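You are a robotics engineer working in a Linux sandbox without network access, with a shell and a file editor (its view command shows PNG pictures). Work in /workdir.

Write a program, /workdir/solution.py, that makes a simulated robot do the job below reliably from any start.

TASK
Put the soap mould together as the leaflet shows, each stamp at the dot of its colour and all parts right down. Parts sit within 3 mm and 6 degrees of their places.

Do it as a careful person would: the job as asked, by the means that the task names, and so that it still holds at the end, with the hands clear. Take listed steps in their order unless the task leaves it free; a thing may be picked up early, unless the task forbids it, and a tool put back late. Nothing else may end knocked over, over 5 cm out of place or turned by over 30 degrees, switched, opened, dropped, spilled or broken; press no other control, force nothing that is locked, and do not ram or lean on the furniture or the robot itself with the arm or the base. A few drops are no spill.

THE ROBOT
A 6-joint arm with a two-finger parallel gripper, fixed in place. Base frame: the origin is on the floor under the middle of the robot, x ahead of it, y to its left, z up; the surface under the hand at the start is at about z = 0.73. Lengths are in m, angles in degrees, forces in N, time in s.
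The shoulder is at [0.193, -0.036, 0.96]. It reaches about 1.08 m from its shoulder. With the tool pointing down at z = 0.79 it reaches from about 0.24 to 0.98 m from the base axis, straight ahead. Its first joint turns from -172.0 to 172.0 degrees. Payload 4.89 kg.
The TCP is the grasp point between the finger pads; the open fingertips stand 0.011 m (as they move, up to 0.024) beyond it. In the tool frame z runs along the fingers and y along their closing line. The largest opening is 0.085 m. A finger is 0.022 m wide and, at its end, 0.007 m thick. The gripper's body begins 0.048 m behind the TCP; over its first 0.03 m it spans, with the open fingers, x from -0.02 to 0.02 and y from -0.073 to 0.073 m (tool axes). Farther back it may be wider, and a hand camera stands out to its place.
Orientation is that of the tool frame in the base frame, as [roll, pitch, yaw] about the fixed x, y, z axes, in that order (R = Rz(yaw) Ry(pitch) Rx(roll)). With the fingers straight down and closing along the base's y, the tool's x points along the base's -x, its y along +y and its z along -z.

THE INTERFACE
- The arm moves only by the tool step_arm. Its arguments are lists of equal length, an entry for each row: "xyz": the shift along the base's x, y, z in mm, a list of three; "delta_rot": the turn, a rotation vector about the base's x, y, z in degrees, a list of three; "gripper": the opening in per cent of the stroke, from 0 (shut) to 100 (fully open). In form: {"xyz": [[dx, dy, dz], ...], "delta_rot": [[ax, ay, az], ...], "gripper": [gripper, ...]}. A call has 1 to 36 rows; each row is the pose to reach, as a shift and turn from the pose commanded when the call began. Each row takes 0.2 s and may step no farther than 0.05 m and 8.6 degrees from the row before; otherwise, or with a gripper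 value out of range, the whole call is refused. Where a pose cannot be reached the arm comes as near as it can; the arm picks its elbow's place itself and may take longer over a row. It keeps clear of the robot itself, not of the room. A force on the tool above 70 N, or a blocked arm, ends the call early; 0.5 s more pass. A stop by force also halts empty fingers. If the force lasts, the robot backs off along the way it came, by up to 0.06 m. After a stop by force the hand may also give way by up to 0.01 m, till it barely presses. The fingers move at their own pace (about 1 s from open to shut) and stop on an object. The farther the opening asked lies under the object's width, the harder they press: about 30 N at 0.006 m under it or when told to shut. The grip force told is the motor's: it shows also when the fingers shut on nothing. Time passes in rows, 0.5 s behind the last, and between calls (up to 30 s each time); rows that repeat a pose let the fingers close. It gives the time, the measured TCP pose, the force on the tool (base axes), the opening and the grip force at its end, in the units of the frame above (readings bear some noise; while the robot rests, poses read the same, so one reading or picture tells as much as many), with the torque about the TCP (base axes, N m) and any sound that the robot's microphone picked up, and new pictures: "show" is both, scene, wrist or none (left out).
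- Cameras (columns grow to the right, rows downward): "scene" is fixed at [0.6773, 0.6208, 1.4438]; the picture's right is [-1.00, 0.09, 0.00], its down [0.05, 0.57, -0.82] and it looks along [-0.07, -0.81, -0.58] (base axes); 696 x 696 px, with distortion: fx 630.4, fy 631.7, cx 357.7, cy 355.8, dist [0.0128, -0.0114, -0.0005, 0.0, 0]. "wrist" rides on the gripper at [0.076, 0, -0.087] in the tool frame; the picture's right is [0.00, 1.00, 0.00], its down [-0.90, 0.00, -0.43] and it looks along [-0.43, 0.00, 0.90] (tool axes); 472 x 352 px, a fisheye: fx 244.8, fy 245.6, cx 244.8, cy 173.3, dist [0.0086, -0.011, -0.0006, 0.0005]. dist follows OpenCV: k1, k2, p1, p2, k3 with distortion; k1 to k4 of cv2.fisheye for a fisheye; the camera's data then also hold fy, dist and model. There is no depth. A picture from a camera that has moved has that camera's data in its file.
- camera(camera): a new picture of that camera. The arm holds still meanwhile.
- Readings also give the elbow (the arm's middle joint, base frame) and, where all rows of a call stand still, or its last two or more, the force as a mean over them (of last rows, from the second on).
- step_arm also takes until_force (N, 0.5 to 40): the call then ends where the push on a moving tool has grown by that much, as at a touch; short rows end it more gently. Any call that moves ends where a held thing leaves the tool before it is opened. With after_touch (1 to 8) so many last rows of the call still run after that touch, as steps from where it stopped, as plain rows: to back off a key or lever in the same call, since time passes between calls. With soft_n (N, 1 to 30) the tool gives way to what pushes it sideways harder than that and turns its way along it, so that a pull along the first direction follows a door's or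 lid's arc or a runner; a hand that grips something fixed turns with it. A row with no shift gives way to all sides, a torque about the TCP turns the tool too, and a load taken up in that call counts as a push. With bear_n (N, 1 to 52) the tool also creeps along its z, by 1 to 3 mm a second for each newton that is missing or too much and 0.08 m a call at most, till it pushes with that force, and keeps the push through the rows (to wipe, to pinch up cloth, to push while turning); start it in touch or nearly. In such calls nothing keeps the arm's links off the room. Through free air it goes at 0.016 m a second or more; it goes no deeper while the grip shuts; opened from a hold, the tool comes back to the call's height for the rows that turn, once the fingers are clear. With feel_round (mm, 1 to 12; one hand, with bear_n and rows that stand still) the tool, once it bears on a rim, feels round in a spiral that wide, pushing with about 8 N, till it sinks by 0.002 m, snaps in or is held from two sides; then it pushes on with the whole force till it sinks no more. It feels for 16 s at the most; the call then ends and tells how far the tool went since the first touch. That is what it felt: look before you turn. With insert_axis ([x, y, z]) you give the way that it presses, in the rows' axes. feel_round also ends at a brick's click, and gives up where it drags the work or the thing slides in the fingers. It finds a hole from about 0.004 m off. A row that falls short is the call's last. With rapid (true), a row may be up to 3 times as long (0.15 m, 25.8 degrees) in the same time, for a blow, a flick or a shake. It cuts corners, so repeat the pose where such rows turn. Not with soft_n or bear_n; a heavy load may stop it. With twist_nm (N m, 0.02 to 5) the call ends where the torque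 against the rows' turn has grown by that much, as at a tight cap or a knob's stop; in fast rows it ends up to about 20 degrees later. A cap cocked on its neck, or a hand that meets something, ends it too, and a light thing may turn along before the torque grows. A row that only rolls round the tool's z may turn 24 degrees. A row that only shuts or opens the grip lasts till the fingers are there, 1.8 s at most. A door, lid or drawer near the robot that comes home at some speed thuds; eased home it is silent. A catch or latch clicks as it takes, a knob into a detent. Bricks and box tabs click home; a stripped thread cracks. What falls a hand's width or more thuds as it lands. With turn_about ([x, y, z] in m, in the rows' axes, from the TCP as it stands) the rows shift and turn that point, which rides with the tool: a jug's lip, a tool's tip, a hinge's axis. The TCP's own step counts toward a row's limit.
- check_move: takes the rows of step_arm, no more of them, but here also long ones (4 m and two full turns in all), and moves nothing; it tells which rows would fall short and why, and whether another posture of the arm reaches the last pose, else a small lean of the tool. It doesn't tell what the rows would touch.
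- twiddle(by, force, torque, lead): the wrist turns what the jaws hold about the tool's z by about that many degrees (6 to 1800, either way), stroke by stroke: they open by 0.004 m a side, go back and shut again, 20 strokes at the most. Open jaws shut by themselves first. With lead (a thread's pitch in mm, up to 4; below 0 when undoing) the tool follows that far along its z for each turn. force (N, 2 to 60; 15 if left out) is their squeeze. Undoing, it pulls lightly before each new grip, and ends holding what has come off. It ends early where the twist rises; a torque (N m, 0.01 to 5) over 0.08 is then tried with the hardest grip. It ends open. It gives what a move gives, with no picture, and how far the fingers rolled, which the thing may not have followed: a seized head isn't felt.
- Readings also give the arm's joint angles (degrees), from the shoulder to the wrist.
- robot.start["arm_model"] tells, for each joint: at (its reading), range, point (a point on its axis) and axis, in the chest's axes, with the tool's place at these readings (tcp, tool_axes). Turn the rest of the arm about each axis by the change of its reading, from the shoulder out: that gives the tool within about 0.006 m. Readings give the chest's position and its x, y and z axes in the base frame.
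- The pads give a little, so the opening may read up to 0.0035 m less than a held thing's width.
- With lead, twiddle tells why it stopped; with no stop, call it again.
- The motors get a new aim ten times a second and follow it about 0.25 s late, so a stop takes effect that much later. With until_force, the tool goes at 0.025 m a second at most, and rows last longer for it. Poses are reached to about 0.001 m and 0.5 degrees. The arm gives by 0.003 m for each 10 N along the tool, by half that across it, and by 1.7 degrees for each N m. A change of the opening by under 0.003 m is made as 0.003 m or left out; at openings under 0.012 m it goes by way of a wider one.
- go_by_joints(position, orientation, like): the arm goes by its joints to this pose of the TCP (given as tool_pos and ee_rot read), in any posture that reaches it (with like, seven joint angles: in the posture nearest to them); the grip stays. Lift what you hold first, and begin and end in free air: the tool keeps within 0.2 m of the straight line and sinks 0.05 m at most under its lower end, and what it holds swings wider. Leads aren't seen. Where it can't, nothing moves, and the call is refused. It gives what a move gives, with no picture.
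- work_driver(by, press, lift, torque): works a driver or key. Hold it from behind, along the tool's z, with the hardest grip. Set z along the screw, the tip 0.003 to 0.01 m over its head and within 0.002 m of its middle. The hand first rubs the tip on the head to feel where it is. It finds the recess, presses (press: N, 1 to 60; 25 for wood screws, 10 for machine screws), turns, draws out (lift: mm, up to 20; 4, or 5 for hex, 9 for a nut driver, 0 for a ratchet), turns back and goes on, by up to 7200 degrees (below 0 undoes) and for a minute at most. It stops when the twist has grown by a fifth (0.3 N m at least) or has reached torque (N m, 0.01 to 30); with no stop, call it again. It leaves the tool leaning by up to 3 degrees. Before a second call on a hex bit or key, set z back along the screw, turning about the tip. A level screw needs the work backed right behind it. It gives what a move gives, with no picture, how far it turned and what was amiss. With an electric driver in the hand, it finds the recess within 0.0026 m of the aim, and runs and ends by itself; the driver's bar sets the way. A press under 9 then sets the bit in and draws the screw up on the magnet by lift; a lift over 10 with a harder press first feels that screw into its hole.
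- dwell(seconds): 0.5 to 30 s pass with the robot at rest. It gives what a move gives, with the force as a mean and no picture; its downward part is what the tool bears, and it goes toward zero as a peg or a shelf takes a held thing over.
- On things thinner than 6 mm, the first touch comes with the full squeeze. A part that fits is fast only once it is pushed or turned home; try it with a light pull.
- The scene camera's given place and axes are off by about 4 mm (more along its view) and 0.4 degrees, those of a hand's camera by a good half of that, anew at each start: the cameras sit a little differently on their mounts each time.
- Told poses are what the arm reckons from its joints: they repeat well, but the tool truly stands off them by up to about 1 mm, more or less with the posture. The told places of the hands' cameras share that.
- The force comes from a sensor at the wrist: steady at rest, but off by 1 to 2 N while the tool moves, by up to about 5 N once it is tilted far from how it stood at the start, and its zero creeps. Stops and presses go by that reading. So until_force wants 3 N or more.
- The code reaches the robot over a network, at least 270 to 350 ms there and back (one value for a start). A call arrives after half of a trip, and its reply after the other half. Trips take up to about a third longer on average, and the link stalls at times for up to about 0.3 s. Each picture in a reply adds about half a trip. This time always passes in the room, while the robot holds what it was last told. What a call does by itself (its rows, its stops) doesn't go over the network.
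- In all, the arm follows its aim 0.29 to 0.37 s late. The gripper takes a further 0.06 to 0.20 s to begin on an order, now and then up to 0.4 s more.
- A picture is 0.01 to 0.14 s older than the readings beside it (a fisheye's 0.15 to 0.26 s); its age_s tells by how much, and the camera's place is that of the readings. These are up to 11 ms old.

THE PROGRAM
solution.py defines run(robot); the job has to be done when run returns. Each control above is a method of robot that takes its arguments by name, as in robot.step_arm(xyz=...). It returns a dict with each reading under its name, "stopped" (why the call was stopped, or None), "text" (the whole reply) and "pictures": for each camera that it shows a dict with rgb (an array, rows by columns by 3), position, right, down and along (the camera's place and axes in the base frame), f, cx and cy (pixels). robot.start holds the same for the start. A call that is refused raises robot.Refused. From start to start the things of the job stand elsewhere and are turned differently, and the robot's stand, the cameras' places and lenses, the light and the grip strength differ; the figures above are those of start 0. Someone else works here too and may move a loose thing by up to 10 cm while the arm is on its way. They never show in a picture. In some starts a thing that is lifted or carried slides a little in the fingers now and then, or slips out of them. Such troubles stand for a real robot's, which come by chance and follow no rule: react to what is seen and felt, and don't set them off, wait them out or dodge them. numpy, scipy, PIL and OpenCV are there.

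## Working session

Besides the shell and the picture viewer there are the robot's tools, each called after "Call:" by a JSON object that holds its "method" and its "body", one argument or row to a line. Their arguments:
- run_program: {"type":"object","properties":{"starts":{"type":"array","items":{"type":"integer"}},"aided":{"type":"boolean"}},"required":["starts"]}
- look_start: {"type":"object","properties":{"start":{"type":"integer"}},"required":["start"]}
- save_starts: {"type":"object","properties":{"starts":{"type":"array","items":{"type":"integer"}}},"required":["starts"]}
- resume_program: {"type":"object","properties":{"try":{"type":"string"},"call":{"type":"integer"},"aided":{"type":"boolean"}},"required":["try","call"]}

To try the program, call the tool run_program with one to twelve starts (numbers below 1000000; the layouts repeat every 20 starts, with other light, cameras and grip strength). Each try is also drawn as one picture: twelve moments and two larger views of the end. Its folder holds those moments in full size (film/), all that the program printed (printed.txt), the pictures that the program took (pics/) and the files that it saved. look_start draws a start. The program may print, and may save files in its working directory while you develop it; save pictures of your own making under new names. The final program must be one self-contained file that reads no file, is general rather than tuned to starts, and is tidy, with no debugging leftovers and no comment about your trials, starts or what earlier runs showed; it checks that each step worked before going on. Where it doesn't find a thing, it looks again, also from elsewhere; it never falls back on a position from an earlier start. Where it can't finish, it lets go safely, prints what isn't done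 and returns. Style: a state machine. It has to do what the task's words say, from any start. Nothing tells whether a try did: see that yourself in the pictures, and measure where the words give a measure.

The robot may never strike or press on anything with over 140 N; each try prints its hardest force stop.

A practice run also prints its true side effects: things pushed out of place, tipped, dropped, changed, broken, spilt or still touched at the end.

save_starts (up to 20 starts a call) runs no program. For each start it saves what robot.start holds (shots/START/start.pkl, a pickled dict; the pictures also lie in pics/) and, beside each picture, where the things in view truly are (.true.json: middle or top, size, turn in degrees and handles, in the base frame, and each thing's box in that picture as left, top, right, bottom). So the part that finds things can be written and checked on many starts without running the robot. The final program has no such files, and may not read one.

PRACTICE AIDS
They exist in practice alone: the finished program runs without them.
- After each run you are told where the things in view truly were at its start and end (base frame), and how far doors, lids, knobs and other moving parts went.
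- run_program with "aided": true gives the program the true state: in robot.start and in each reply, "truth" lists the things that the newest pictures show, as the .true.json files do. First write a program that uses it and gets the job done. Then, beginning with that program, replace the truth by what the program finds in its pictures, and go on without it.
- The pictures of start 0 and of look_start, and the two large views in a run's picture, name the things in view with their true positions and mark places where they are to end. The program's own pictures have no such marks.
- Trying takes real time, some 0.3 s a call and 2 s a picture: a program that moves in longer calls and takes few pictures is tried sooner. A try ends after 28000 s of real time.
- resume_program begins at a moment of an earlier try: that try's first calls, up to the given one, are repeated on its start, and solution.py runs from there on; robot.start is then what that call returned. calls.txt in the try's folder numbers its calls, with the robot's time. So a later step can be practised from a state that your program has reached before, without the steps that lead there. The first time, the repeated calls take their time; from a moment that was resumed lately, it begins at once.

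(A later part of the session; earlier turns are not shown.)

```bash
cd /workdir && cat src/d_arm.py src/g_plan.py
```

```text
# ---------------------------------------------------------------- the arm

DOWN = turn("y", 180)


def tip_reach(opening):
    """How far the fingertips stand beyond the TCP; they swing forward as the jaws close."""
    return np.sqrt(57.5 ** 2 - (opening / 2 - 5.7) ** 2) - 33.0


def finger_boxes(opening, closed=None):
    """Boxes in the tool frame round the gripper, or round all that it sweeps while closing so far."""
    closed = opening if closed is None else closed
    inner, outer, tip, drawn_back = closed / 2, opening / 2, tip_reach(closed), tip_reach(opening)
    fingers = [box(width, (side * inner, side * (outer + thickness)), (drawn_back - back, tip - front))
               for width, thickness, front, back in ((22, 8, 0, 7), (22, 15, 6, 38), (36, 31, 38, 60))
               for side in (1, -1)]
    return np.array(fingers + [box(40, 2 * max(outer + 31, 62), (-95, tip - 62)), box(76, 86, (-160, -68))])


def hand_boxes(opening, closed=None, approach=0.0):
    """The gripper with its camera and its plug, drawn out backward by the length of an approach."""
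    boxes = np.vstack([finger_boxes(opening, closed),
                       [box((38, 90), 30, (-135, -79)), box((-70, -38), 38, (-170, -100))]])
    boxes[:, 0, 2] -= approach
    return boxes


def lowest(poses, boxes):
    return apply_each(poses, corners(boxes))[..., 2].min(1)


@dataclass
class Hand:
    """The gripper at an opening, with what it holds, in the tool frame."""
    opening: float
    load: Thing = None

    def least(self, measure, tools):
        """For each tool pose, the lesser of a measure of the gripper's boxes and of its load's."""
        values = measure(tools, hand_boxes(self.opening))
        return np.minimum(values, measure(tools @ self.load.pose, self.load.shape.solids)) if self.load else values


class Kinematics:
    """Closed-form model of the arm with the elbow up, its lengths taken from the robot's own data."""

    def __init__(self, start):
        model = start["arm_model"]
        points = np.array(model["point"]) * 1000
        side = np.array(model["axis"][1])
        self.base = np.array(start["chest position"]) * 1000 + points[0]
        self.upper, self.fore = (np.linalg.norm(np.cross(points[j] - points[i], side))
                                 for i, j in ((1, 3), (3, 4)))
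        self.offset = (points[5] - points[0]) @ side
        self.link = abs((points[6] - points[5]) @ np.array(model["axis"][5]))
        self.hand = (np.array(model["tcp"]) * 1000 - points[5]) @ np.array(model["axis"][6])
        limits = np.delete(np.array(model["range"]), 2, 0) + [4, -4]
        limits[0, 0], limits[2, 0], limits[4] = -106, 14, (25, 155)    # clear of its own body, never stretched out
        self.limits = np.radians(limits)

    def _plane(self, first):
        zero = np.zeros_like(first)
        return (np.stack([np.cos(first), np.sin(first), zero], -1),
                np.stack([-np.sin(first), np.cos(first), zero], -1))

    def solve(self, tools):
        """Joint angles for tool poses, and whether each pose is within reach."""
        across, axis = tools[..., :3, 0], tools[..., :3, 2]
        wrist = tools[..., :3, 3] - self.hand * axis - self.base
        radius = np.maximum(np.hypot(wrist[..., 0], wrist[..., 1]), self.offset)
        first = np.arctan2(wrist[..., 1], wrist[..., 0]) - np.arcsin(self.offset / radius)
        out, side = self._plane(first)
        link = unit(np.cross(axis, side))
        end = wrist - self.link * link
        far, high = np.sum(end * out, -1), end[..., 2]
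        bend = np.arccos(np.clip((far ** 2 + high ** 2 - self.upper ** 2 - self.fore ** 2)
                                 / (2 * self.upper * self.fore), -1, 1))
        second = np.arctan2(far, high) - np.arctan2(self.fore * np.sin(bend),
                                                    self.upper + self.fore * np.cos(bend))
        fourth = second + bend - np.arctan2(-link[..., 2], np.sum(link * out, -1))
        fifth = np.arccos(np.clip(np.sum(axis * side, -1), -1, 1))
        sixth = np.arctan2(np.sum(np.cross(across, link) * axis, -1), -np.sum(link * across, -1))
        joints = np.stack([first, second, bend, fourth, fifth, sixth], -1)
        within = np.all((joints > self.limits[:, 0]) & (joints < self.limits[:, 1]), -1)
        return joints, within & (far > 200)

    def reaches(self, tools):
        return self.solve(np.asarray(tools))[1]

    def _chain(self, joints):
        out, side = self._plane(joints[:, 0])
        _, second, bend, fourth, fifth, _ = joints.T[..., None]

        def leaning(angle):
            return np.sin(angle) * out + np.cos(angle) * UP

        elbow = self.base + self.upper * leaning(second)
        end = elbow + self.fore * leaning(second + bend)
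        link = leaning(second + bend - fourth + np.pi / 2)
        axis = np.sin(fifth) * np.cross(side, link) + np.cos(fifth) * side
        return elbow, end, end + self.offset * side, link, axis

    def tools(self, joints):
        _, _, knee, link, axis = self._chain(joints)
        across = -link * np.cos(joints[:, 5:]) - np.cross(axis, link) * np.sin(joints[:, 5:])
        tools = np.tile(np.eye(4), (len(joints), 1, 1))
        tools[:, :3] = np.stack([across, np.cross(axis, across), axis,
                                 knee + self.link * link + self.hand * axis], -1)
        return tools

    def balls(self, tools):
        """For each tool pose the centres of balls that enclose the forearm and the wrist, and their radii."""
        elbow, end, knee, link, axis = self._chain(self.solve(tools)[0])
        wrist = knee + self.link * link
        centres = np.stack([*np.linspace(elbow, end, 7), (end + knee) / 2, knee, knee - 20 * link,
                            wrist, wrist + 50 * axis, wrist + 95 * axis], 1)
        return centres, np.r_[np.full(10, 58.0), 52, 48, 44]

    def swing(self, start, end, bow=0.0):
        """Close-set poses from start to end as the joints would move, at an even slope and bowed inward."""
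        first, last = self.solve(np.array([start, end]))[0]
        count = int(max(gap_between(start, end)[0] / 15, np.degrees(abs(last - first).max()) / 3, bow / 5)) + 1
        shares = np.arange(1, count + 1) / count
        tools = self.tools(first + shares[:, None] * (last - first))
        tools[:, 2, 3] = start[2, 3] + shares * (end[2, 3] - start[2, 3])
        tools = moved(tools, self.inward(tools) * bow * np.sin(np.pi * shares)[:, None])
        tools[-1] = end
        return tools

    def inward(self, tools):
        return unit((self.base - tools[..., :3, 3]) * (1, 1, 0))


def straight(start, end, step):
    """Poses on the straight way to the end, so many mm apart; a degree counts as 5.5 mm."""
    twist = to_twist(inverse(start) @ end)
    length = max(np.linalg.norm(twist[:3]), np.degrees(np.linalg.norm(twist[3:])) * 5.5)
    count = int(length / step) + 1
    return [start @ from_twist(twist * (i + 1) / count) for i in range(count)]


class Arm:
    """Moves the tool along given poses, always reckoning from its latest readings."""

    def __init__(self, robot):
        self.robot = robot
        self.model = Kinematics(robot.start)
        self._read(robot.start)
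        self.jaws = 85.0

    def _read(self, reply):
        rotation = Rotation.from_euler("xyz", reply["ee_rot"], degrees=True).as_matrix()
        self.tool = pose(np.array(reply["tool_pos"]) * 1000, rotation)
        self.opening = reply["opening"] * 1000
        self.stopped = reply.get("stopped")

    def _step(self, rows, **options):
        turns = Rotation.from_matrix(rows[:, :3, :3] @ self.tool[:3, :3].T)
        self._read(self.robot.step_arm(xyz=(rows[:, :3, 3] - self.tool[:3, 3]).tolist(),
                                       delta_rot=turns.as_rotvec(degrees=True).tolist(),
                                       gripper=[self.jaws / 0.85] * len(rows), **options))

    def run(self, rows, **options):
        """Steps through the poses; says whether the last one was reached without a stop."""
        for start in range(0, len(rows), 36):
            chunk = np.array(rows[start:start + 36])
            self._step(chunk, **options)
            distance, angle = gap_between(self.tool, chunk[-1])
            if self.stopped or distance > 5 or angle > 3:
                return False
        return True

    def go(self, target, step=20.0, **options):
        return self.run(straight(self.tool, target, step), **options)

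    def follow(self, path):
        """Goes along close-set poses in the longest rows that are allowed."""
        rows, last = [], self.tool
        for here, ahead in zip(path, [*path[1:], None]):
            if ahead is None or np.any(np.array(gap_between(last, ahead)) > (40, 7.2)):
                rows += straight(last, here, 41)
                last = here
        return self.run(rows)

    def set_jaws(self, opening):
        self.jaws = float(np.clip(opening, 0, 85))
        self._step(np.array([self.tool] * 2))

    def feel_in(self, radius, force):
        """Bears straight down and feels round for the way in."""
        self._step(np.array([self.tool] * 3), bear_n=force, feel_round=radius, insert_axis=[0, 0, -1])




# ---------------------------------------------------------------- room to move

AMPLE = 25.0        # gaps are not told apart beyond this
APPROACH = 45.0     # the hand comes in and leaves along its fingers from this far
STAND_RADIUS, STAND_TOP = 240.0, 805.0      # the robot's own pedestal
OVERHEAD = 828.0    # what travels stays above this height, clear of all that stands on the table


def box_gaps(poses, own, other):
    """The least gap between boxes at each pose and other boxes, along the best separating axis."""
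    turns, axes = poses[:, :3, :3], np.broadcast_to(np.eye(3), (len(poses), 3, 3))
    crossed = np.cross(axes[:, :, None], transposed(turns)[:, None]).reshape(-1, 9, 3)
    axes = transposed(np.concatenate([axes, transposed(turns), unit(crossed + 1e-6)], 1))
    apart = (apply_each(poses, own.mean(1)) @ axes)[:, :, None] - (other.mean(1) @ axes)[:, None]
    spans = ((np.ptp(own, axis=1) @ abs(transposed(turns) @ axes))[:, :, None]
             + (np.ptp(other, axis=1) @ abs(axes))[:, None])
    return (abs(apart) - spans / 2).max(3).min((1, 2))


def ball_gaps(centres, radii, boxes):
    """The least gap between each row of balls and the boxes."""
    outside = np.maximum(abs(centres[:, :, None] - boxes.mean(1)) - np.ptp(boxes, axis=1) / 2, 0)
    return (np.linalg.norm(outside, axis=3).min(2) - radii).min(1)


class Space:
    """The room that the table, the tall things behind it and the things on it leave."""

    def __init__(self, model, table, things):
        self.model, self.table, self.things = model, table, things

    def _tall_gap(self, points, radii=0.0):
        return (self.table.read(self.table.room, points) - radii - 15).min(1) if self.table else AMPLE

    def thing_gaps(self, poses, boxes):
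        points = apply_each(poses, corners(boxes))
        low, high, gaps = points.min(1) - AMPLE, points.max(1) + AMPLE, np.full(len(poses), AMPLE)
        for thing in self.things:
            extent = apply(thing.pose, corners(thing.shape.bounds))
            near = np.flatnonzero(np.all((low < extent.max(0)) & (high > extent.min(0)), 1))
            for rows in np.array_split(near, len(near) // 500 + 1):
                gaps[rows] = np.minimum(gaps[rows],
                                        box_gaps(inverse(thing.pose) @ poses[rows], boxes, thing.shape.solids))
        return np.minimum(gaps, self._tall_gap(points))

    def gaps(self, poses, boxes):
        return np.minimum(self.thing_gaps(poses, boxes), lowest(poses, boxes) - TABLE_Z)

    def arm_clear(self, tools, load=None):
        """Whether the arm reaches each pose with its wrist and forearm clear of everything."""
        centres, radii = self.model.balls(tools)
        above = centres[..., 2] - radii
        off_stand = np.maximum(np.linalg.norm(centres[..., :2], axis=2) - radii - STAND_RADIUS, above - STAND_TOP)
        gaps = np.minimum(np.minimum(above - TABLE_Z, off_stand).min(1), self._tall_gap(centres, radii))
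        for thing in self.things:
            gaps = np.minimum(gaps, ball_gaps(apply(inverse(thing.pose), centres), radii, thing.shape.bounds[None]))
        if load:
            local = apply_each(inverse(tools @ load.pose), centres)
            gaps = np.minimum(gaps, ball_gaps(local, radii, load.shape.bounds[None]))
        return self.model.reaches(tools) & (gaps > 10)

    def raised(self, tool, height):
        """The pose raised to the height, and drawn in as far as the arm needs to reach it."""
        lift, inward = UP * max(height - tool[2, 3], 0), self.model.inward(tool)
        tries = np.array([moved(tool, lift + inward * d) for d in range(0, 300, 15)])
        return tries[self.model.reaches(tries).argmax()]

    def route(self, start, end, hand):
        """A free way between two poses, as low and direct as can be, or None."""
        ends = np.array([start, end])
        margin = min(10, hand.least(self.gaps, ends).min() - 1)
        swing = self.model.swing(start, end)
        overhead = OVERHEAD + np.max(swing[:, 2, 3] - hand.least(lowest, swing))
        nearby = np.all(np.array(gap_between(start, end)) < (50, 20))
        ways = [(overhead + extra, bow) for extra in (0, 50, 130, 240) for bow in (0, 70, 150, 250)]
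        for height, bow in [(0, 0)] * int(nearby) + ways:
            up, over = (self.raised(tool, height) for tool in ends)
            path = np.array([*straight(start, up, 15), *self.model.swing(up, over, bow), *straight(over, end, 15)])
            beyond = np.linalg.norm(path[:, :3, 3] - start[:3, 3], axis=1) > 30
            if self.arm_clear(path[beyond], hand.load).all() and hand.least(self.gaps, path).min() > margin:
                return path
        if DEBUG: print('   route', start[:3, 3], end[:3, 3], margin, hand.least(self.gaps, path).min(), len(path), hand.least(self.gaps, path).argmin(), np.flatnonzero(~self.model.reaches(path))[[0, -1] if not self.model.reaches(path).all() else []], np.flatnonzero(~self.arm_clear(path, hand.load))[:3], np.degrees(self.model.solve(ends)[0]).round().ravel())
        return None


# ---------------------------------------------------------------- grasps

@dataclass
class Grasps:
    """Tool poses in a part's frame that pinch one width of it, with what each costs."""
    tools: np.ndarray
    costs: np.ndarray
    width: float
    opening: float

    def only(self, rows, extra=0.0):
        return Grasps(self.tools[rows], (self.costs + extra)[rows], self.width, self.opening)


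@functools.cache
def grasps_of(shape):
    """Every way to pinch the shape with enough of the pads, the hand clear of it."""
    kind, families = KINDS[shape], []
    for block, axis in kind.grips:
        size, axes = block[1] - block[0], np.roll(np.eye(3), 1 - axis, 0)
        width = size[axis]
        steps = np.maximum(size / 10, 2)
        counts = np.where(np.arange(3) == axis, 0, (size / 2 + 4) // steps)
        tips = block.mean(0) + np.array(list(itertools.product(*(
            np.arange(-n, n + 1) * step for n, step in zip(counts, steps)))))
        turns = [pose(rotation=axes.T) @ turn("y", pitch) @ side @ shift(z=-tip_reach(width))
                 for pitch in range(0, 360, 15) for side in HALF_TURNS]
        tools = np.array([moved(np.array(turns), tip) for tip in tips]).reshape(-1, 4, 4)
        pad = grid(box(22, 0, (tip_reach(width) - 30, tip_reach(width))), 2)
        points = apply_each(np.float32(tools), np.float32(pad))
        touching = np.all((points > block[0]) & (points < block[1]), 2)
        area = touching.sum(1) * 4.0
        middle = np.einsum("nk,nki->ni", touching, points) * 4 / np.maximum(area, 1)[:, None]
        depth = tip_reach(width) - touching @ pad[:, 2] * 4 / np.maximum(area, 1)
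        aside = abs(touching @ pad[:, 0]) * 4 / np.maximum(area, 1)
        lever = np.linalg.norm((middle - shape.centre) * np.where(shape.size > 50, 1, 0.2), axis=1)
        costs = (np.maximum(260 / np.maximum(area, 1) - 1, 0) * 0.9 + np.maximum(depth - 9, 0) / 4
                 + aside / 4 + lever * (0.02 + kind.weight / 50))
        tools, costs = tools[area >= 8], costs[area >= 8]
        hand = hand_boxes(width + 8, approach=APPROACH)
        clear = np.concatenate([(box_gaps(some, hand[:4], shape.solids) > 3)
                                & (box_gaps(some, hand[4:], shape.solids) > 3.9)
                                for some in np.array_split(tools, 12)])
        families.append(Grasps(tools[clear], costs[clear], width, min(width + 16, 85)))
    return families


def strain(model, tools):
    """What speaks against tool poses: a lean of the hand, and joints near the ends of their travel."""
    joints, reached = model.solve(tools)
    spare = np.degrees(np.minimum(joints - model.limits[:, 0], model.limits[:, 1] - joints)).min(1)
    lean = np.degrees(np.arccos(np.clip(-tools[:, 2, 2], -1, 1)))
    return np.where(reached & (lean < 68), (lean / 35) ** 2 + np.maximum(12 - spare, 0) / 8, np.inf)


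def hand_costs(space, tools, width, opening, rise, held=None):
    """What it costs to bring the hand to each pose, work the jaws and lift; infinite where it cannot."""
    model = space.model
    costs = strain(model, tools)
    rows = np.flatnonzero(np.isfinite(costs))
    fine = model.reaches(tools[rows] @ shift(z=-APPROACH)) & model.reaches(moved(tools[rows], UP * rise))
    rows = rows[fine]
    gaps = space.gaps(tools[rows], hand_boxes(opening, width, APPROACH))
    rows, gaps = rows[gaps > 0.6], gaps[gaps > 0.6]
    fine = space.arm_clear(tools[rows])
    result = np.full(len(tools), np.inf)
    result[rows[fine]] = (costs[rows] + np.maximum(1 - gaps / 6, 0) ** 2 * 3)[fine]
    return result


@dataclass
class Move:
    """One transfer of a part: how it is taken, and where it goes. Without a seat it goes on the table."""
    cost: float
    grasp: np.ndarray
    width: float
    opening: float
    target: np.ndarray
    seat: Seat = None


class Planner:
    """Finds the next transfer on a part's way into one of the seats."""

    def __init__(self, space, bed, seats, whim, random):
        self.space, self.bed, self.seats = space, bed, seats
        self.whim, self.random = whim, random

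    def takes(self, part):
        """The grasps that can take the part as it lies."""
        spins = KINDS[PIN].symmetries[:6] if part.shape is PIN else [STAND]
        rise = 40 if part.shape in (PIN, DIVIDER) and part.pose[2, 2] > 0.9 else 20
        found = []
        for family in grasps_of(part.shape):
            tools = np.concatenate([spin @ family.tools for spin in spins])
            costs = np.tile(family.costs, len(spins)) + self.whim * self.random.random(len(tools))
            level = abs((part.pose @ tools)[:, 2, 1]) < (0.3 if part.shape is PIN else 0.75)
            for opening, extra in ((family.opening, 0), (family.width + 6, 1.5)):
                grasps = Grasps(tools[level], costs[level] + extra, family.width, opening)
                more = hand_costs(self.space, part.pose @ grasps.tools, grasps.width, opening, rise)
                found.append(grasps.only(np.isfinite(more), more))
                level[level] = ~(more < 1.5)
        return [grasps for grasps in found if len(grasps.costs)]

    def puts(self, part, families, targets, play, rise):
        """For each target pose the best move there, if there is one."""
        moves = [None] * len(targets)
        for grasps in families:
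            pitches = np.round(grasps.tools[:, :3, :3].reshape(-1, 9), 2)
            groups = np.unique(pitches, axis=0, return_inverse=True)[1].ravel()
            grasps = grasps.only(np.concatenate([rows[np.argsort(grasps.costs[rows])[:8]] for rows in (
                np.flatnonzero(groups == group) for group in np.unique(groups))]))
            tools = (targets[:, None] @ grasps.tools).reshape(-1, 4, 4)
            costs = hand_costs(self.space, tools, grasps.width, min(grasps.width + play, 85), rise)
            for i, row in enumerate(costs.reshape(len(targets), -1) + grasps.costs):
                if row.min() < (moves[i].cost if moves[i] else np.inf):
                    moves[i] = Move(row.min(), grasps.tools[row.argmin()], grasps.width, grasps.opening, targets[i])
        return moves

    def into_seat(self, part, families):
        best = None
        for seat in self.seats:
            for move in filter(None, self.puts(part, families, seat.poses(self.bed), 6, KINDS[part.shape].entry + 30)):
                joints = self.space.model.solve(np.array([part.pose, move.target]) @ move.grasp)[0]
                move.cost += abs(joints[1, 5] - joints[0, 5]) / 6 + abs(joints[1, 5]) / 10
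                if best is None or move.cost < best.cost:
                    move.seat, best = seat, move
        return best

    def _spots(self, part):
        """Poses in which the part could be set down on the bare table."""
        table, shape = self.space.table, part.shape
        points = table.points[::4, ::4][table.inside[::4, ::4] > 30]
        room = np.minimum(table.read(table.room, points) - 60, 110)
        for thing in self.space.things:
            local = apply(inverse(thing.pose), points + UP * 10)[:, None]
            room = np.minimum(room, ball_gaps(local, 0, thing.shape.bounds[None]))
        worth = room - abs(np.linalg.norm((points - self.space.model.base)[:, :2], axis=1) - 580) / 6
        targets = []
        for _ in range(3):
            point = points[worth.argmax()]
            worth[np.linalg.norm(points - point, axis=1) < 130] = -np.inf
            for stand, yaw in itertools.product(KINDS[shape].stands, range(0, 360, 30)):
                place = shift(*point) @ turn("z", heading(table.frame) + yaw) @ stand @ shift(*-shape.centre)
                targets.append(moved(place, UP * (TABLE_Z - lowest(place[None], shape.solids)[0])))
        targets = np.array(targets)
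        on_table = table.read(table.inside, apply_each(targets, corners(shape.bounds))).min(1) > 12
        return targets[on_table & (self.space.thing_gaps(targets, shape.solids) > 12)]

    def onto_table(self, part, families):
        """The moves that set the part down on the table, grouped by how it then stands, best first."""
        groups = {}
        for move in sorted(filter(None, self.puts(part, families, self._spots(part), 16, 20)),
                           key=lambda move: move.cost):
            groups.setdefault(tuple(move.target[2, :3].round()), []).append(move)
        return list(groups.values())

    def onward(self, part, families, stops):
        """The best move that brings the part into a seat with just so many stops on the table."""
        if not stops or not families:
            return self.into_seat(part, families)
        best = None
        for group in self.onto_table(part, families):
            for move in group[:5 if stops == 1 else 1]:
                there = part.at(move.target)
                later = self.onward(there, self.takes(there), stops - 1)
                if later:
                    move.cost += later.cost + 3
                    best = move if best is None or move.cost < best.cost else best
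        return best

    def plan(self, part, families=None, least_stops=0):
        """The best next move; more stops on the table are looked into only while the best is poor."""
        families = self.takes(part) if families is None else families
        best = None
        for stops in range(least_stops, 3):
            move = self.onward(part, families, stops)
            if move and (best is None or move.cost < best.cost):
                best = move
            if best and best.cost < 7 + 9 * stops:
                break
        return best


# ---------------------------------------------------------------- where to look from

class Outlooks:
    """Tool poses from which the camera sees given points; it picks them to complement each other."""
    LEANS = np.array([turn("z", toward) @ turn("y", lean) @ turn("z", spin) @ DOWN
                      for lean in (0, 14, 28, 42) for toward in range(0, 360, 45 if lean else 360)
                      for spin in range(0, 360, 30)])
    NEED = np.array([1.0, 1.0, 0.7, 0.3, 0.1])

    def __init__(self, space, hand, sample, eye, points, aims, distance, random):
        ray = (self.LEANS @ eye)[:, :3, :3] @ unit(np.array([0, -0.29, 1]))
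        tools = moved(self.LEANS, -(self.LEANS @ eye)[:, :3, 3] - distance * ray)
        tools = np.concatenate([moved(tools, aim) for aim in aims])
        tools = moved(tools, UP * np.maximum(OVERHEAD - 12 - hand.least(lowest, tools), 0)[:, None])
        tools = random.permutation(tools[np.isfinite(strain(space.model, tools))])[:900]
        self.tools = tools[(hand.least(space.gaps, tools) > 12) & space.arm_clear(tools, hand.load)]
        self.model, self.points = space.model, points
        eyes = self.tools @ eye
        rays = points - eyes[:, None, :3, 3]
        covered = sample.locate_local(rays @ eyes[:, :3, :3])[2]
        for thing in space.things if len(aims) == 1 else ():
            local = apply(inverse(thing.pose), np.broadcast_to(points, rays.shape).reshape(-1, 3))
            covered &= ~screened(local, local - rays.reshape(-1, 3) @ thing.pose[:3, :3],
                                 thing.shape.boxes).reshape(covered.shape)
        self.worth = covered * np.minimum(distance / np.linalg.norm(rays, axis=2), 1) ** 1.5
        self.rays, self.novelty = unit(rays), np.ones(covered.shape)
        self.times_seen = np.zeros(len(points), int)

    def pick(self, start, spin=None):
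        """The most telling pose still left, not too far from start; spin asks for an angle of the last joint."""
        joints = self.model.solve(self.tools)[0]
        far = abs(joints - self.model.solve(start)[0]) @ (0, 0, 0, 0.1, 0.1, 0.15)
        if spin is not None:
            far = (joints[:, 5] - np.radians(spin)) ** 2 * 4
        need = self.NEED[np.minimum(self.times_seen, len(self.NEED) - 1)]
        best = np.argmax((self.worth * self.novelty) @ need * np.exp(-far - strain(self.model, self.tools) / 4))
        seen = self.worth[best] > 0.3
        apart = np.linalg.norm(self.rays - self.rays[best], axis=2) / 0.7
        self.novelty = np.where(seen, np.minimum(self.novelty, apart), self.novelty)
        self.times_seen += seen
        return self.tools[best]
```

```bash
cd /workdir && cat src/c_sight.py src/f_find.py
```

```text
# ---------------------------------------------------------------- seeing

@dataclass(eq=False)
class Thing:
    shape: Shape
    colour: str
    pose: np.ndarray

    @property
    def centre(self):
        return apply(self.pose, self.shape.centre)

    @property
    def name(self):
        return name_of(self.shape, self.colour)

    def at(self, place):
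        return Thing(self.shape, self.colour, place)

    def is_a(self, shape, colour):
        return self.shape is shape and self.colour == colour


# Tints against the grey table top, as log(red / green) and log(green / blue): each colour runs
# from its pale look under glare to its deep look in shade, with a spread to either side.
TINTS = {
    "table": ((-0.015, 0.0), (0.0, -0.005), 0.018),
    "white": ((0.025, 0.055), (0.03, 0.12), 0.02),
    "board": ((-0.04, 0.115), (-0.11, 0.27), 0.022),
    "bed": ((0.2, 0.14), (0.42, 0.41), 0.024),
    "wood": ((0.18, 0.23), (0.35, 0.58), 0.024),
    "yellow": ((0.06, 0.45), (0.42, 2.2), 0.1),
    "green": ((-0.3, 0.25), (-0.8, 0.65), 0.06),
    "purple": ((0.13, -0.22), (0.38, -0.62), 0.05),
    "pink": ((0.13, -0.08), (0.52, -0.09), 0.03),
    "red": ((0.55, 0.04), (1.3, 0.22), 0.07),
}


def tint(rgb, grey):
    return -np.diff(np.log((rgb + 4.0) / (grey + 4.0)))


class Camera:
    """What is learnt about the hand camera: its place on its mount and its colour cast."""

    def __init__(self):
        self.mount = np.eye(4)
        self.balance(np.full(3, 128.0), doubt=0.05)

    def balance(self, grey, doubt=0.0):
        """Tabulates the chance of each colour for every pixel value, given the table's grey."""
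        rgb = grid(box(*[(0, 256)] * 3), 4).astype(np.float32)
        tints, noise = tint(rgb, grey), np.hypot(1.3 / (rgb.min(1) + 4), doubt)
        odds = {}
        for colour, (pale, deep, spread) in TINTS.items():
            run = np.subtract(deep, pale)
            nearest = pale + np.clip((tints - pale) @ run / (run @ run), 0, 1)[:, None] * run
            width = np.hypot(spread, noise)
            odds[colour] = np.exp(-0.5 * np.sum((tints - nearest) ** 2, 1) / width ** 2) * 0.03 / width
        glaring = rgb[:, 1] > min(1.55 * grey[1], 235)
        odds["white"] += odds["table"] * glaring
        odds["table"] *= ~glaring
        total = sum(odds.values()) + np.where(rgb.max(1) < 0.25 * grey[1], 1, 0.003)
        self.grey = grey
        self.tables = {colour: np.float16(odd / total).reshape(64, 64, 64) for colour, odd in odds.items()}

    def chance(self, colour, rgb):
        return self.tables[colour][tuple(np.moveaxis(rgb.astype(np.uint8) >> 2, -1, 0))].astype(np.float32)


def blend(picture, pixels, method=cv2.INTER_LINEAR):
    """The picture's values at a two-dimensional array of pixels."""
    return cv2.remap(picture, pixels.astype(np.float32), None, method, borderMode=cv2.BORDER_REPLICATE)


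@dataclass
class Match:
    """Edge samples of a thing as one picture bears them out."""
    rows: np.ndarray        # which of the shape's edge samples they are
    points: np.ndarray
    pull: np.ndarray        # how their pixels move across the edge with them
    offsets: np.ndarray     # how many pixels off the picture has them
    weights: np.ndarray     # how clearly it shows them
    lengths: np.ndarray     # how much of an edge each one stands for


class View:
    """One picture of the hand camera."""

    def __init__(self, picture, tool, opening, camera):
        axes = Rotation.from_matrix(np.array([picture[k] for k in ("right", "down", "along")]).T)
        self.told = pose(np.array(picture["position"]) * 1000, axes.as_matrix())
        self.camera, self.rgb = camera, picture["rgb"]
        self.focus = np.array([picture["f"], picture["fy"]])
        self.middle = np.array([picture["cx"], picture["cy"]])
        self.bend = np.r_[picture["dist"][3::-1], 1]
        usable = np.zeros(self.rgb.shape[:2], np.uint8)
        cv2.circle(usable, (self.rgb.shape[1] // 2, self.rgb.shape[0] // 2), int(1.06 * picture["f"]), 1, -1)
        for part in finger_boxes(opening):
            pixels = self.pixels(apply(inverse(self.pose) @ tool, corners(part)))
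            cv2.fillConvexPoly(usable, cv2.convexHull(pixels.round().astype(np.int32)), 0)
        self.usable = cv2.erode(usable, np.ones((7, 7)), borderValue=0) > 0

    @property
    def pose(self):
        return self.told @ self.camera.mount

    def pixels(self, local):
        radius = np.hypot(local[..., 0], local[..., 1]) + 1e-9
        angle = np.arctan2(radius, local[..., 2])
        scale = angle * np.polyval(self.bend, angle ** 2) / radius
        return local[..., :2] * scale[..., None] * self.focus + self.middle

    def locate(self, points):
        """The pixel rows and columns of points, and whether the picture covers them."""
        return self.locate_local(apply(inverse(self.pose), points))

    def locate_local(self, local):
        pixels = self.pixels(local).round().astype(int)
        rows, columns = (np.clip(pixels[..., 1 - a], 0, self.usable.shape[a] - 1) for a in (0, 1))
        return rows, columns, self.usable[rows, columns] & (local[..., 2] > 0)

    def colours(self, points):
        """The pixel values at those of the points that the picture covers."""
        rows, columns, seen = self.locate(points)
        return self.rgb[rows[seen], columns[seen]]

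    def shows(self, points, things):
        """Which points are in the picture and not behind one of the things."""
        seen = self.locate(points)[2]
        for thing in things:
            back = inverse(thing.pose)
            local, eye = apply(back, points), apply(back, self.pose[:3, 3])
            near = np.flatnonzero(seen & screened(local, eye, thing.shape.bounds[None]))
            seen[near] = ~screened(local[near], eye, thing.shape.boxes)
        return seen

    def paint(self, mask, thing):
        """Fills the thing's silhouette in a mask."""
        to_camera = inverse(self.pose) @ thing.pose
        for solid in thing.shape.solids:
            cuts = np.linspace(*solid[:, 0], int((solid[1, 0] - solid[0, 0]) / 40) + 2)
            for span in zip(cuts, cuts[1:]):
                local = apply(to_camera, corners(np.c_[span, solid[:, 1:]]))
                if local[:, 2].min() > 0:
                    cv2.fillConvexPoly(mask, cv2.convexHull(np.int32(self.pixels(local).round())), 1)

    def leave_out(self, thing):
        mask = np.zeros(self.usable.shape, np.uint8)
        self.paint(mask, thing)
        self.usable &= cv2.dilate(mask, np.ones((9, 9))) == 0

    def colour_share(self, thing, others):
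        """How much of the thing's visible surface has its colour, and how many samples tell so."""
        points = apply(thing.pose, thing.shape.skin)
        chances = self.camera.chance(thing.colour, self.colours(points[self.shows(points, [thing, *others])]))
        return np.sum(chances > 0.2) / max(len(chances), 1), len(chances)

    def match(self, thing, reach, others):
        """Looks for the thing's edges within reach pixels of where they should be.

        Far searches go by the colour's border, near ones by contrast.
        """
        to_camera = inverse(self.pose) @ thing.pose
        edges = thing.shape.edges(inverse(to_camera)[:3, 3])
        keep = self.shows(apply(thing.pose, edges[0] + 0.3 * edges[2]), others) & (edges[3] | (reach < 4))
        points, along, outward, outline, numbers = (column[keep] for column in edges)
        if not len(points):
            return Match(np.flatnonzero(keep), *np.zeros((2, 0, 3)), *np.zeros((3, 0)))
        local = apply(to_camera, points)
        pixels = self.pixels(local)
        slopes = np.stack([self.pixels(local + axis / 100) - pixels for axis in to_camera[:3, :3].T], -1) * 100
        tangent = np.einsum("nij,nj->ni", slopes, along)
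        lengths = np.minimum(np.linalg.norm(tangent, axis=1) * thing.shape.spacing / 3, 2)
        tangent = unit(tangent)
        normal = tangent[:, ::-1] * (1, -1)
        normal *= np.where(np.einsum("ni,nij,nj->n", normal, slopes, outward) < 0, -1, 1)[:, None]

        steps = np.arange(-reach - 2.5, reach + 2.6, 0.5)
        across = pixels[:, None] + steps[:, None] * normal[:, None]
        profile = np.mean([blend(self.rgb, across + k * tangent[:, None], cv2.INTER_CUBIC)
                           for k in (-1, 0, 1)], 0)
        mine = self.camera.chance(thing.colour, profile)
        free = blend(self.usable.view(np.uint8), across, cv2.INTER_NEAREST)
        if reach >= 4:
            strength = np.maximum(-ndimage.gaussian_filter1d(mine, 2.5, 1, order=1, mode="nearest"), 0) * 7
            fitting = free
        else:
            contrast = np.linalg.norm(ndimage.gaussian_filter1d(profile, 1.2, 1, order=1, mode="nearest"), axis=2)
            strength = (contrast - 1.5) / 6
            inner, outer = np.roll(mine, 3, 1), np.roll(mine, -3, 1)
            fitting = free * (0.25 + np.where(outline[:, None], inner * (1 - 0.7 * outer), 1))
        before, here, after = strength[:, 4:-6], strength[:, 5:-5], strength[:, 6:-4]
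        peaks = (here >= before) & (here > after) & (here > 0)
        merit = peaks * np.sqrt(abs(here)) * (fitting * np.exp(-0.5 * (steps / reach) ** 2))[:, 5:-5]
        best = np.arange(len(merit)), merit.argmax(1)
        curve = np.minimum(before[best] - 2 * here[best] + after[best], -1e-6)
        offsets = steps[5:-5][best[1]] + np.clip((before[best] - after[best]) / curve / 4, -0.5, 0.5)
        weights = np.clip(here[best], 0, 1) * (merit[best] > 0)

        apart = ~crowded(pixels, normal, outline, numbers)
        pull = np.einsum("ni,nij->nj", normal, slopes) @ thing.pose[:3, :3].T
        return Match(*(column[apart] for column in (
            np.flatnonzero(keep), apply(thing.pose, points), pull, offsets, weights, lengths)))


def crowded(pixels, normals, outline, numbers):
    """Which edge samples lie too near another edge to be told from it; of two outlines the outer counts."""
    pairs = cKDTree(pixels).query_pairs(3.8, output_type="ndarray")
    one, other = np.vstack([pairs, pairs[:, ::-1]]).T
    covered = (outline[other] & (np.sum(normals[one] * normals[other], 1) > 0.7)
               & (np.sum(normals[one] * (pixels[other] - pixels[one]), 1) > 0.05))
    lost = (numbers[one] != numbers[other]) & (covered | ~outline[one])
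    return np.isin(np.arange(len(pixels)), one[lost])


FREE = (20, 20, 20, 15, 15, 15)
LEVEL = (20, 20, 0.001, 0.001, 0.001, 15)
FAR_TO_NEAR = (12, 8, 6, 4, 3, 2, 1.5)
NEAR = (5, 3, 2, 1.5)


def leverage(frame, match):
    """How the pixels of edge points move with a shift and turn about the frame's axes."""
    pull = match.pull @ frame[:3, :3]
    return np.c_[pull, np.cross(apply(inverse(frame), match.points), pull)]


def align(group, views, others=(), reaches=FAR_TO_NEAR, slack=FREE, frame=None, calibrate=False):
    """Moves a group of things as one till their edges meet those in the views.

    The slack tells how far (mm, degrees) they may be off along and about the frame's axes.
    With calibrate, the camera's place on its mount is corrected as well.
    """
    frame = pose(group[0].centre, group[0].pose[:3, :3]) if frame is None else frame
    stiffness = np.r_[slack[:3], np.radians(slack[3:]), [3] * 3, [0.01] * 3][:12 if calibrate else 6] ** -2.0
    gone = np.zeros(len(stiffness))
    for reach in reaches:
        rows = []
        for view, thing in itertools.product(views, group):
            match = view.match(thing, reach, [t for t in (*group, *others) if t is not thing])
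            mount = [-leverage(view.pose, match)] if calibrate else []
            rows.append(np.column_stack([leverage(frame, match), *mount, match.offsets,
                                         match.weights * match.lengths]))
        rows = np.vstack(rows)
        slopes, offsets, step = rows[:, :-2], rows[:, -2], np.zeros(len(gone))
        for tolerance in (1.0, 0.5, 0.3, 0.25, 0.25):
            weights = rows[:, -1] / (1 + ((offsets - slopes @ step) / (tolerance * reach)) ** 2)
            weights *= min(1, 3 / reach) ** 2
            step = np.linalg.solve((slopes.T * weights) @ slopes + np.diag(stiffness),
                                   (slopes.T * weights) @ offsets - stiffness * gone)
        gone += step
        motion = frame @ from_twist(step[:6]) @ inverse(frame)
        frame = motion @ frame
        for thing in group:
            thing.pose = motion @ thing.pose
        if calibrate:
            views[0].camera.mount = views[0].camera.mount @ from_twist(step[6:])


def edge_share(thing, views, others):
    """The share of the thing's edges that the views bear out, and how many samples tell so."""
    matches = [view.match(thing, 1.5, others) for view in views]
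    borne_out = sum(np.minimum(3 * m.weights, 1) * np.exp(-(m.offsets / 0.9) ** 2) @ m.lengths for m in matches)
    length = sum(m.lengths.sum() for m in matches)
    return borne_out / max(length, 1), length


def traced(thing, view, others):
    """The thing's shape with only those edges that the view shows clearly, each just where it is seen.

    Fitted to a later view from the same place, it tells how the thing has moved, free of the shape's errors.
    """
    back = inverse(thing.pose)
    match = view.match(thing, 2, others)
    seen = match.points + match.pull * (match.offsets / np.sum(match.pull ** 2, 1))[:, None]
    clear = match.weights > 0.3
    edges = [column[match.rows[clear]] for column in thing.shape.edges(apply(back, view.pose[:3, 3]))]
    shape = copy.copy(thing.shape)
    shape.edges = lambda eye: (apply(back, seen[clear]), *edges[1:])
    return shape




# ---------------------------------------------------------------- finding things

def disc(radius):
    return cv2.getStructuringElement(cv2.MORPH_ELLIPSE, (2 * radius + 1, 2 * radius + 1))


def colour_map(view, colours):
    smooth = cv2.GaussianBlur(view.rgb, (0, 0), 0.7)
    return sum(view.camera.chance(colour, smooth) for colour in colours)


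def vote(views, maps, points):
    """The mean of the views' maps at the points; a single view counts half."""
    total, count = np.zeros(points.shape[:-1], np.float32), 0
    for view, values in zip(views, maps):
        rows, columns, seen = view.locate(points)
        total += values[rows, columns] * seen
        count = count + seen
    return total / np.maximum(count, min(2, len(views)))


class Plan:
    """A grid of level points round a frame's origin."""

    def __init__(self, frame, length, depth, cell):
        self.frame, self.cell = frame, cell
        self.low, self.size = np.array([-length / 2, -depth / 2]), (length // cell, depth // cell)
        self.local = grid(box(length, depth, 0), cell).reshape(*self.size, 3)
        self.points = apply(frame, self.local)

    def read(self, values, points):
        cells = ((apply(inverse(self.frame), points)[..., :2] - self.low) // self.cell).astype(int)
        return values[tuple(np.clip(cells[..., a], 0, self.size[a] - 1) for a in (0, 1))]


class Table(Plan):
    """How far each place lies inside the table top, and how far from the tall things behind the bed."""

    def __init__(self, frame, views):
        super().__init__(frame, 1800, 1200, 6)
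        share = vote(views, [colour_map(view, ("table", "board")) for view in views], self.points)
        under_bed = np.all(abs(self.local[..., :2]) < BED.size[:2] / 2 + 12, -1)
        labels, _ = ndimage.label(ndimage.binary_opening(share > 0.45, disc(2)) | under_bed)
        bare = np.uint8(labels == labels[under_bed][0])
        top = cv2.fillConvexPoly(np.zeros_like(bare), cv2.convexHull(cv2.findNonZero(bare)), 1) > 0
        low = ndimage.binary_fill_holes(cv2.morphologyEx(bare, cv2.MORPH_CLOSE, disc(14)))
        tall = np.logical_or.accumulate(~low & (self.local[..., 1] > 110), 1)
        self.inside = ndimage.distance_transform_edt(top & ~tall) * self.cell
        self.room = ndimage.distance_transform_edt(~tall) * self.cell

    def mask(self, view):
        """The pixels of a view that have the table top behind them."""
        rows, columns, seen = view.locate(self.points[self.inside > 0])
        mask = np.zeros(view.usable.shape, np.uint8)
        mask[rows[seen], columns[seen]] = 1
        return cv2.morphologyEx(mask, cv2.MORPH_CLOSE, disc(12))


def flat_places(shape, colours, views, plan, count=1):
    """The likeliest level places of a big flat thing, but for a half turn, each with its score."""
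    seen = vote(views, [colour_map(view, colours) for view in views], plan.points + UP * shape.solids[0, 1, 2])
    span = int(np.linalg.norm(shape.size) / 2 / plan.cell) + 6
    offsets = (np.indices((2 * span + 1,) * 2).transpose(1, 2, 0) - span) * plan.cell
    yaws, scores, places = range(0, 180, 3), [], []
    for yaw in yaws:
        beyond = np.max(abs(offsets @ turn("z", yaw)[:2, :2]) - shape.size[:2] / 2, -1)
        inner, outer = beyond < 0, (beyond > 0) & (beyond < 25)
        scores.append(cv2.filter2D(seen, -1, np.float32(inner / inner.sum() - outer / outer.sum())))
    scores = np.array(scores)
    for _ in range(count):
        yaw, row, column = np.unravel_index(scores.argmax(), scores.shape)
        places.append((scores.max(), plan.frame @ shift(*plan.local[row, column]) @ turn("z", yaws[yaw])))
        scores[:, np.linalg.norm(plan.local - plan.local[row, column], axis=-1) < shape.size[:2].min()] = -1
    return places


def find_boards(views, table, known):
    """The two boards, told apart by their racks."""
    fits = []
    for _, place in flat_places(WALL_BOARD, ("board",), views, table, 2):
        tries = [Thing(shape, "board", place @ half) for shape in (STAMP_BOARD, WALL_BOARD) for half in HALF_TURNS]
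        near = views_of(tries[0], views)
        for board in tries * bool(near):
            align([board], near, known, slack=LEVEL)
        fits.append([(credit(board, near, known), board) for board in tries])
    pairs = [pair for pair in itertools.product(*fits) if pair[0][1].shape is not pair[1][1].shape]
    return [board for worth, board in max(pairs, key=lambda pair: pair[0][0] + pair[1][0]) if worth > 0.05]


def read_dots(bed, views):
    """How well the bed's dots match the stamps' colours, and in which order they do so best."""
    spots = apply(bed.pose, [grid(box(6, 6, 0), 2) + (x, DOT_Y, BED_TOP) for x in POCKETS])
    hues = unit(np.array([np.mean(TINTS[colour][:2], 0) for colour in STAMP_COLOURS]))
    likeness, count = np.zeros((4, 4)), np.full((4, 1), 1e-9)
    for view in views:
        rows, columns, seen = view.locate(spots)
        tints = tint(view.rgb[rows, columns].mean(1), view.camera.grey)
        weights = seen.all(1)[:, None] * np.linalg.norm(tints, axis=1, keepdims=True)
        likeness, count = likeness + weights * (unit(tints) @ hues.T), count + weights
    return max((np.mean((likeness / count)[range(4), order]), [STAMP_COLOURS[i] for i in order])
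               for order in itertools.permutations(range(4)))


def views_of(thing, views, count=5):
    """The nearest views that show a good part of the thing."""
    points = apply(thing.pose, thing.shape.skin[::7])
    showing = [view for view in views if view.locate(points)[2].mean() > 0.35]
    return sorted(showing, key=lambda view: np.linalg.norm(view.pose[:3, 3] - thing.centre))[:count]


def credit(thing, views, others):
    """How well the views bear out the thing, from 0 to 1: its edges and its colour both count."""
    if not views:
        return 0.0
    shares, counts = np.array([view.colour_share(thing, others) for view in views]).T
    return edge_share(thing, views, others)[0] * (shares @ counts / max(counts.sum(), 10)) ** 2


def support_gap(thing, others):
    """How far the thing floats above all that could carry it; negative where it sinks in."""
    gaps = [box_gaps((inverse(other.pose) @ thing.pose)[None], thing.shape.solids, other.shape.boxes)[0]
            for other in others]
    return min([lowest(thing.pose[None], thing.shape.solids)[0] - TABLE_Z, *gaps])


def best_twin(thing, views, others):
    """Of the poses that look nearly alike the one that fits best; in doubt the more upright one."""
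    twins = [thing.at(thing.pose @ twin) for twin in (STAND, *KINDS[thing.shape].twins)]
    for twin in twins:
        align([twin], views, others, NEAR)
    return max(twins, key=lambda twin: credit(twin, views, others) + 0.05 * twin.pose[2, 2]
               + 0.06 * np.clip(support_gap(twin, others) + 1.5, -4, 0))


def confirmed(thing, views, others, slack=(3, 3, 3, 5, 5, 5)):
    """The thing with its pose refined if the views show it about where it is expected, else None."""
    thing, views = thing.at(thing.pose), views_of(thing, views)
    if not views or any(other.shape is thing.shape and np.linalg.norm(other.centre - thing.centre) < 8
                        for other in others):
        return None
    align([thing], views, others, NEAR, slack)
    return thing if credit(thing, views, others) > 0.28 else None


class Search:
    """Finds things of known shape where several views agree on their colour."""
    FINE, HEIGHT = 2.5, 102

    def __init__(self, views, table, random):
        self.views, self.random, self.wanted = views, random, table.inside > 0
        heights = np.arange(table.cell / 2, self.HEIGHT, table.cell)
        self.voxels = np.float32(table.points[self.wanted][:, None] + heights[:, None] * UP)
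        self.ground = [colour_map(view, ("table", "board", "bed")) for view in views]
        self.on_table = [table.mask(view) for view in views]
        self.pixels = []
        for view in views:
            rows, columns, seen = view.locate(self.voxels)
            self.pixels.append(np.int32(np.where(seen, rows * view.rgb.shape[1] + columns, -1)))
        self.count = np.maximum(sum(np.uint8(pixels >= 0) for pixels in self.pixels), 2)

    def _maps(self, colour, known):
        """For each view: positive where the colour is not yet accounted for, negative on the ground."""
        maps = []
        for view, ground, on_table in zip(self.views, self.ground, self.on_table):
            taken = 1 - on_table if colour in ("wood", "white") else np.zeros_like(on_table)
            for thing in known:
                if thing.colour == colour:
                    view.paint(taken, thing)
            maps.append(np.where(cv2.dilate(taken, disc(2)), 0, colour_map(view, (colour,)) - ground))
        return maps

    def _clusters(self, maps):
        """Groups of voxels that most views see in the colour, the weightiest first."""
        votes = sum(np.append(cv2.dilate(values, disc(1)), 0)[pixels]
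                    for values, pixels in zip(maps, self.pixels)) / self.count
        hull = np.zeros((*self.wanted.shape, votes.shape[1]), bool)
        hull[self.wanted] = votes > 0.45
        labels = ndimage.label(hull, np.ones((3, 3, 3)))[0][self.wanted]
        weights = np.bincount(labels.ravel(), np.maximum(votes, 0).ravel() ** 3)[1:]
        return [self.voxels[labels == label + 1] for label in np.argsort(-weights)[:4] if weights[label] > 3]

    def _climb(self, shape, rest, seeds, low, volume):
        """Random search for the pose that puts the shape's skin in the voted volume and its halo outside."""
        middle = shape.skin.mean(0)
        samples = np.float32(np.vstack([self.random.choice(shape.skin, 80), self.random.choice(shape.halo, 60)])
                             - middle)
        radii = np.sqrt(np.sum(shape.size ** 2) - shape.size ** 2) / 2
        centres = self.random.choice(seeds, 2500) + self.random.normal(0, 2, (2500, 3))
        turns = Rotation.from_euler("z", self.random.uniform(0, 7, (2500, 1))).as_matrix() @ rest[:3, :3]
        for spread in (6, 5, 4, 3, 2.5, 2, 1.5, 1, 0.7, 0):
            below = (turns[:, 2] @ (corners(shape.solids) - middle).T).min(1)
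            centres[:, 2] = np.maximum(centres[:, 2], TABLE_Z - below)
            cells = (samples @ np.float32(transposed(turns)) + np.float32(centres - low)[:, None]) / self.FINE
            values = volume.take(np.ravel_multi_index(np.int32(cells).T, volume.shape, mode="clip"))
            scores = values[:80].mean(0) - 0.4 * np.maximum(values[80:], 0).mean(0)
            best = np.repeat(np.argsort(-scores)[:30], 10)
            nudge = self.random.normal(0, spread, (300, 6)) * (np.arange(300) % 10 > 0)[:, None]
            centres = centres[best] + nudge[:, :3] * 0.7
            turns = turns[best] @ Rotation.from_rotvec(nudge[:, 3:] / radii).as_matrix()
        return scores.max(), pose(centres[0], turns[0]) @ shift(*-middle)

    def find(self, shape, colour, known):
        """One more thing of this shape and colour besides the known ones, or None."""
        maps = self._maps(colour, known)
        best, best_credit = None, 0.22
        for seeds in self._clusters(maps):
            bounds = np.array([seeds.min(0) - 15, seeds.max(0) + 15], float)
            counts = np.ceil((bounds[1] - bounds[0]) / self.FINE).astype(int)
            bounds[1] = bounds[0] + counts * self.FINE
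            if np.linalg.norm(bounds[1] - bounds[0]) < np.ptp(shape.skin, axis=0).max():
                continue
            points = np.float32(grid(bounds, self.FINE)).reshape(*counts, 3)
            near = [i for i, view in enumerate(self.views) if view.locate(seeds)[2].any()]
            volume = vote([self.views[i] for i in near], [maps[i] for i in near], points)
            guesses = [self._climb(shape, rest, seeds, bounds[0], volume) for rest in KINDS[shape].rests]
            for score, place in guesses:
                thing = Thing(shape, colour, place)
                views = views_of(thing, self.views)
                if score < max(0.1, 0.75 * max(s for s, _ in guesses)) or len(views) < 2:
                    continue
                align([thing], views, known)
                thing = best_twin(thing, views, known)
                worth = credit(thing, views, known)
                fresh = vote(self.views, maps, apply(thing.pose, shape.skin)).mean()
                if DEBUG: print('   ', KINDS[shape].name, colour, len(seeds), round(score, 2), 'credit', round(worth, 2), 'fresh', round(fresh, 2), thing.centre, thing.pose[2, :3], len(views))
                if worth > best_credit and fresh > 0.25 and support_gap(thing, known) < 12:
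                    best, best_credit = thing, worth
            if best_credit > 0.45:
                break
        return best


DEBUG = False
```

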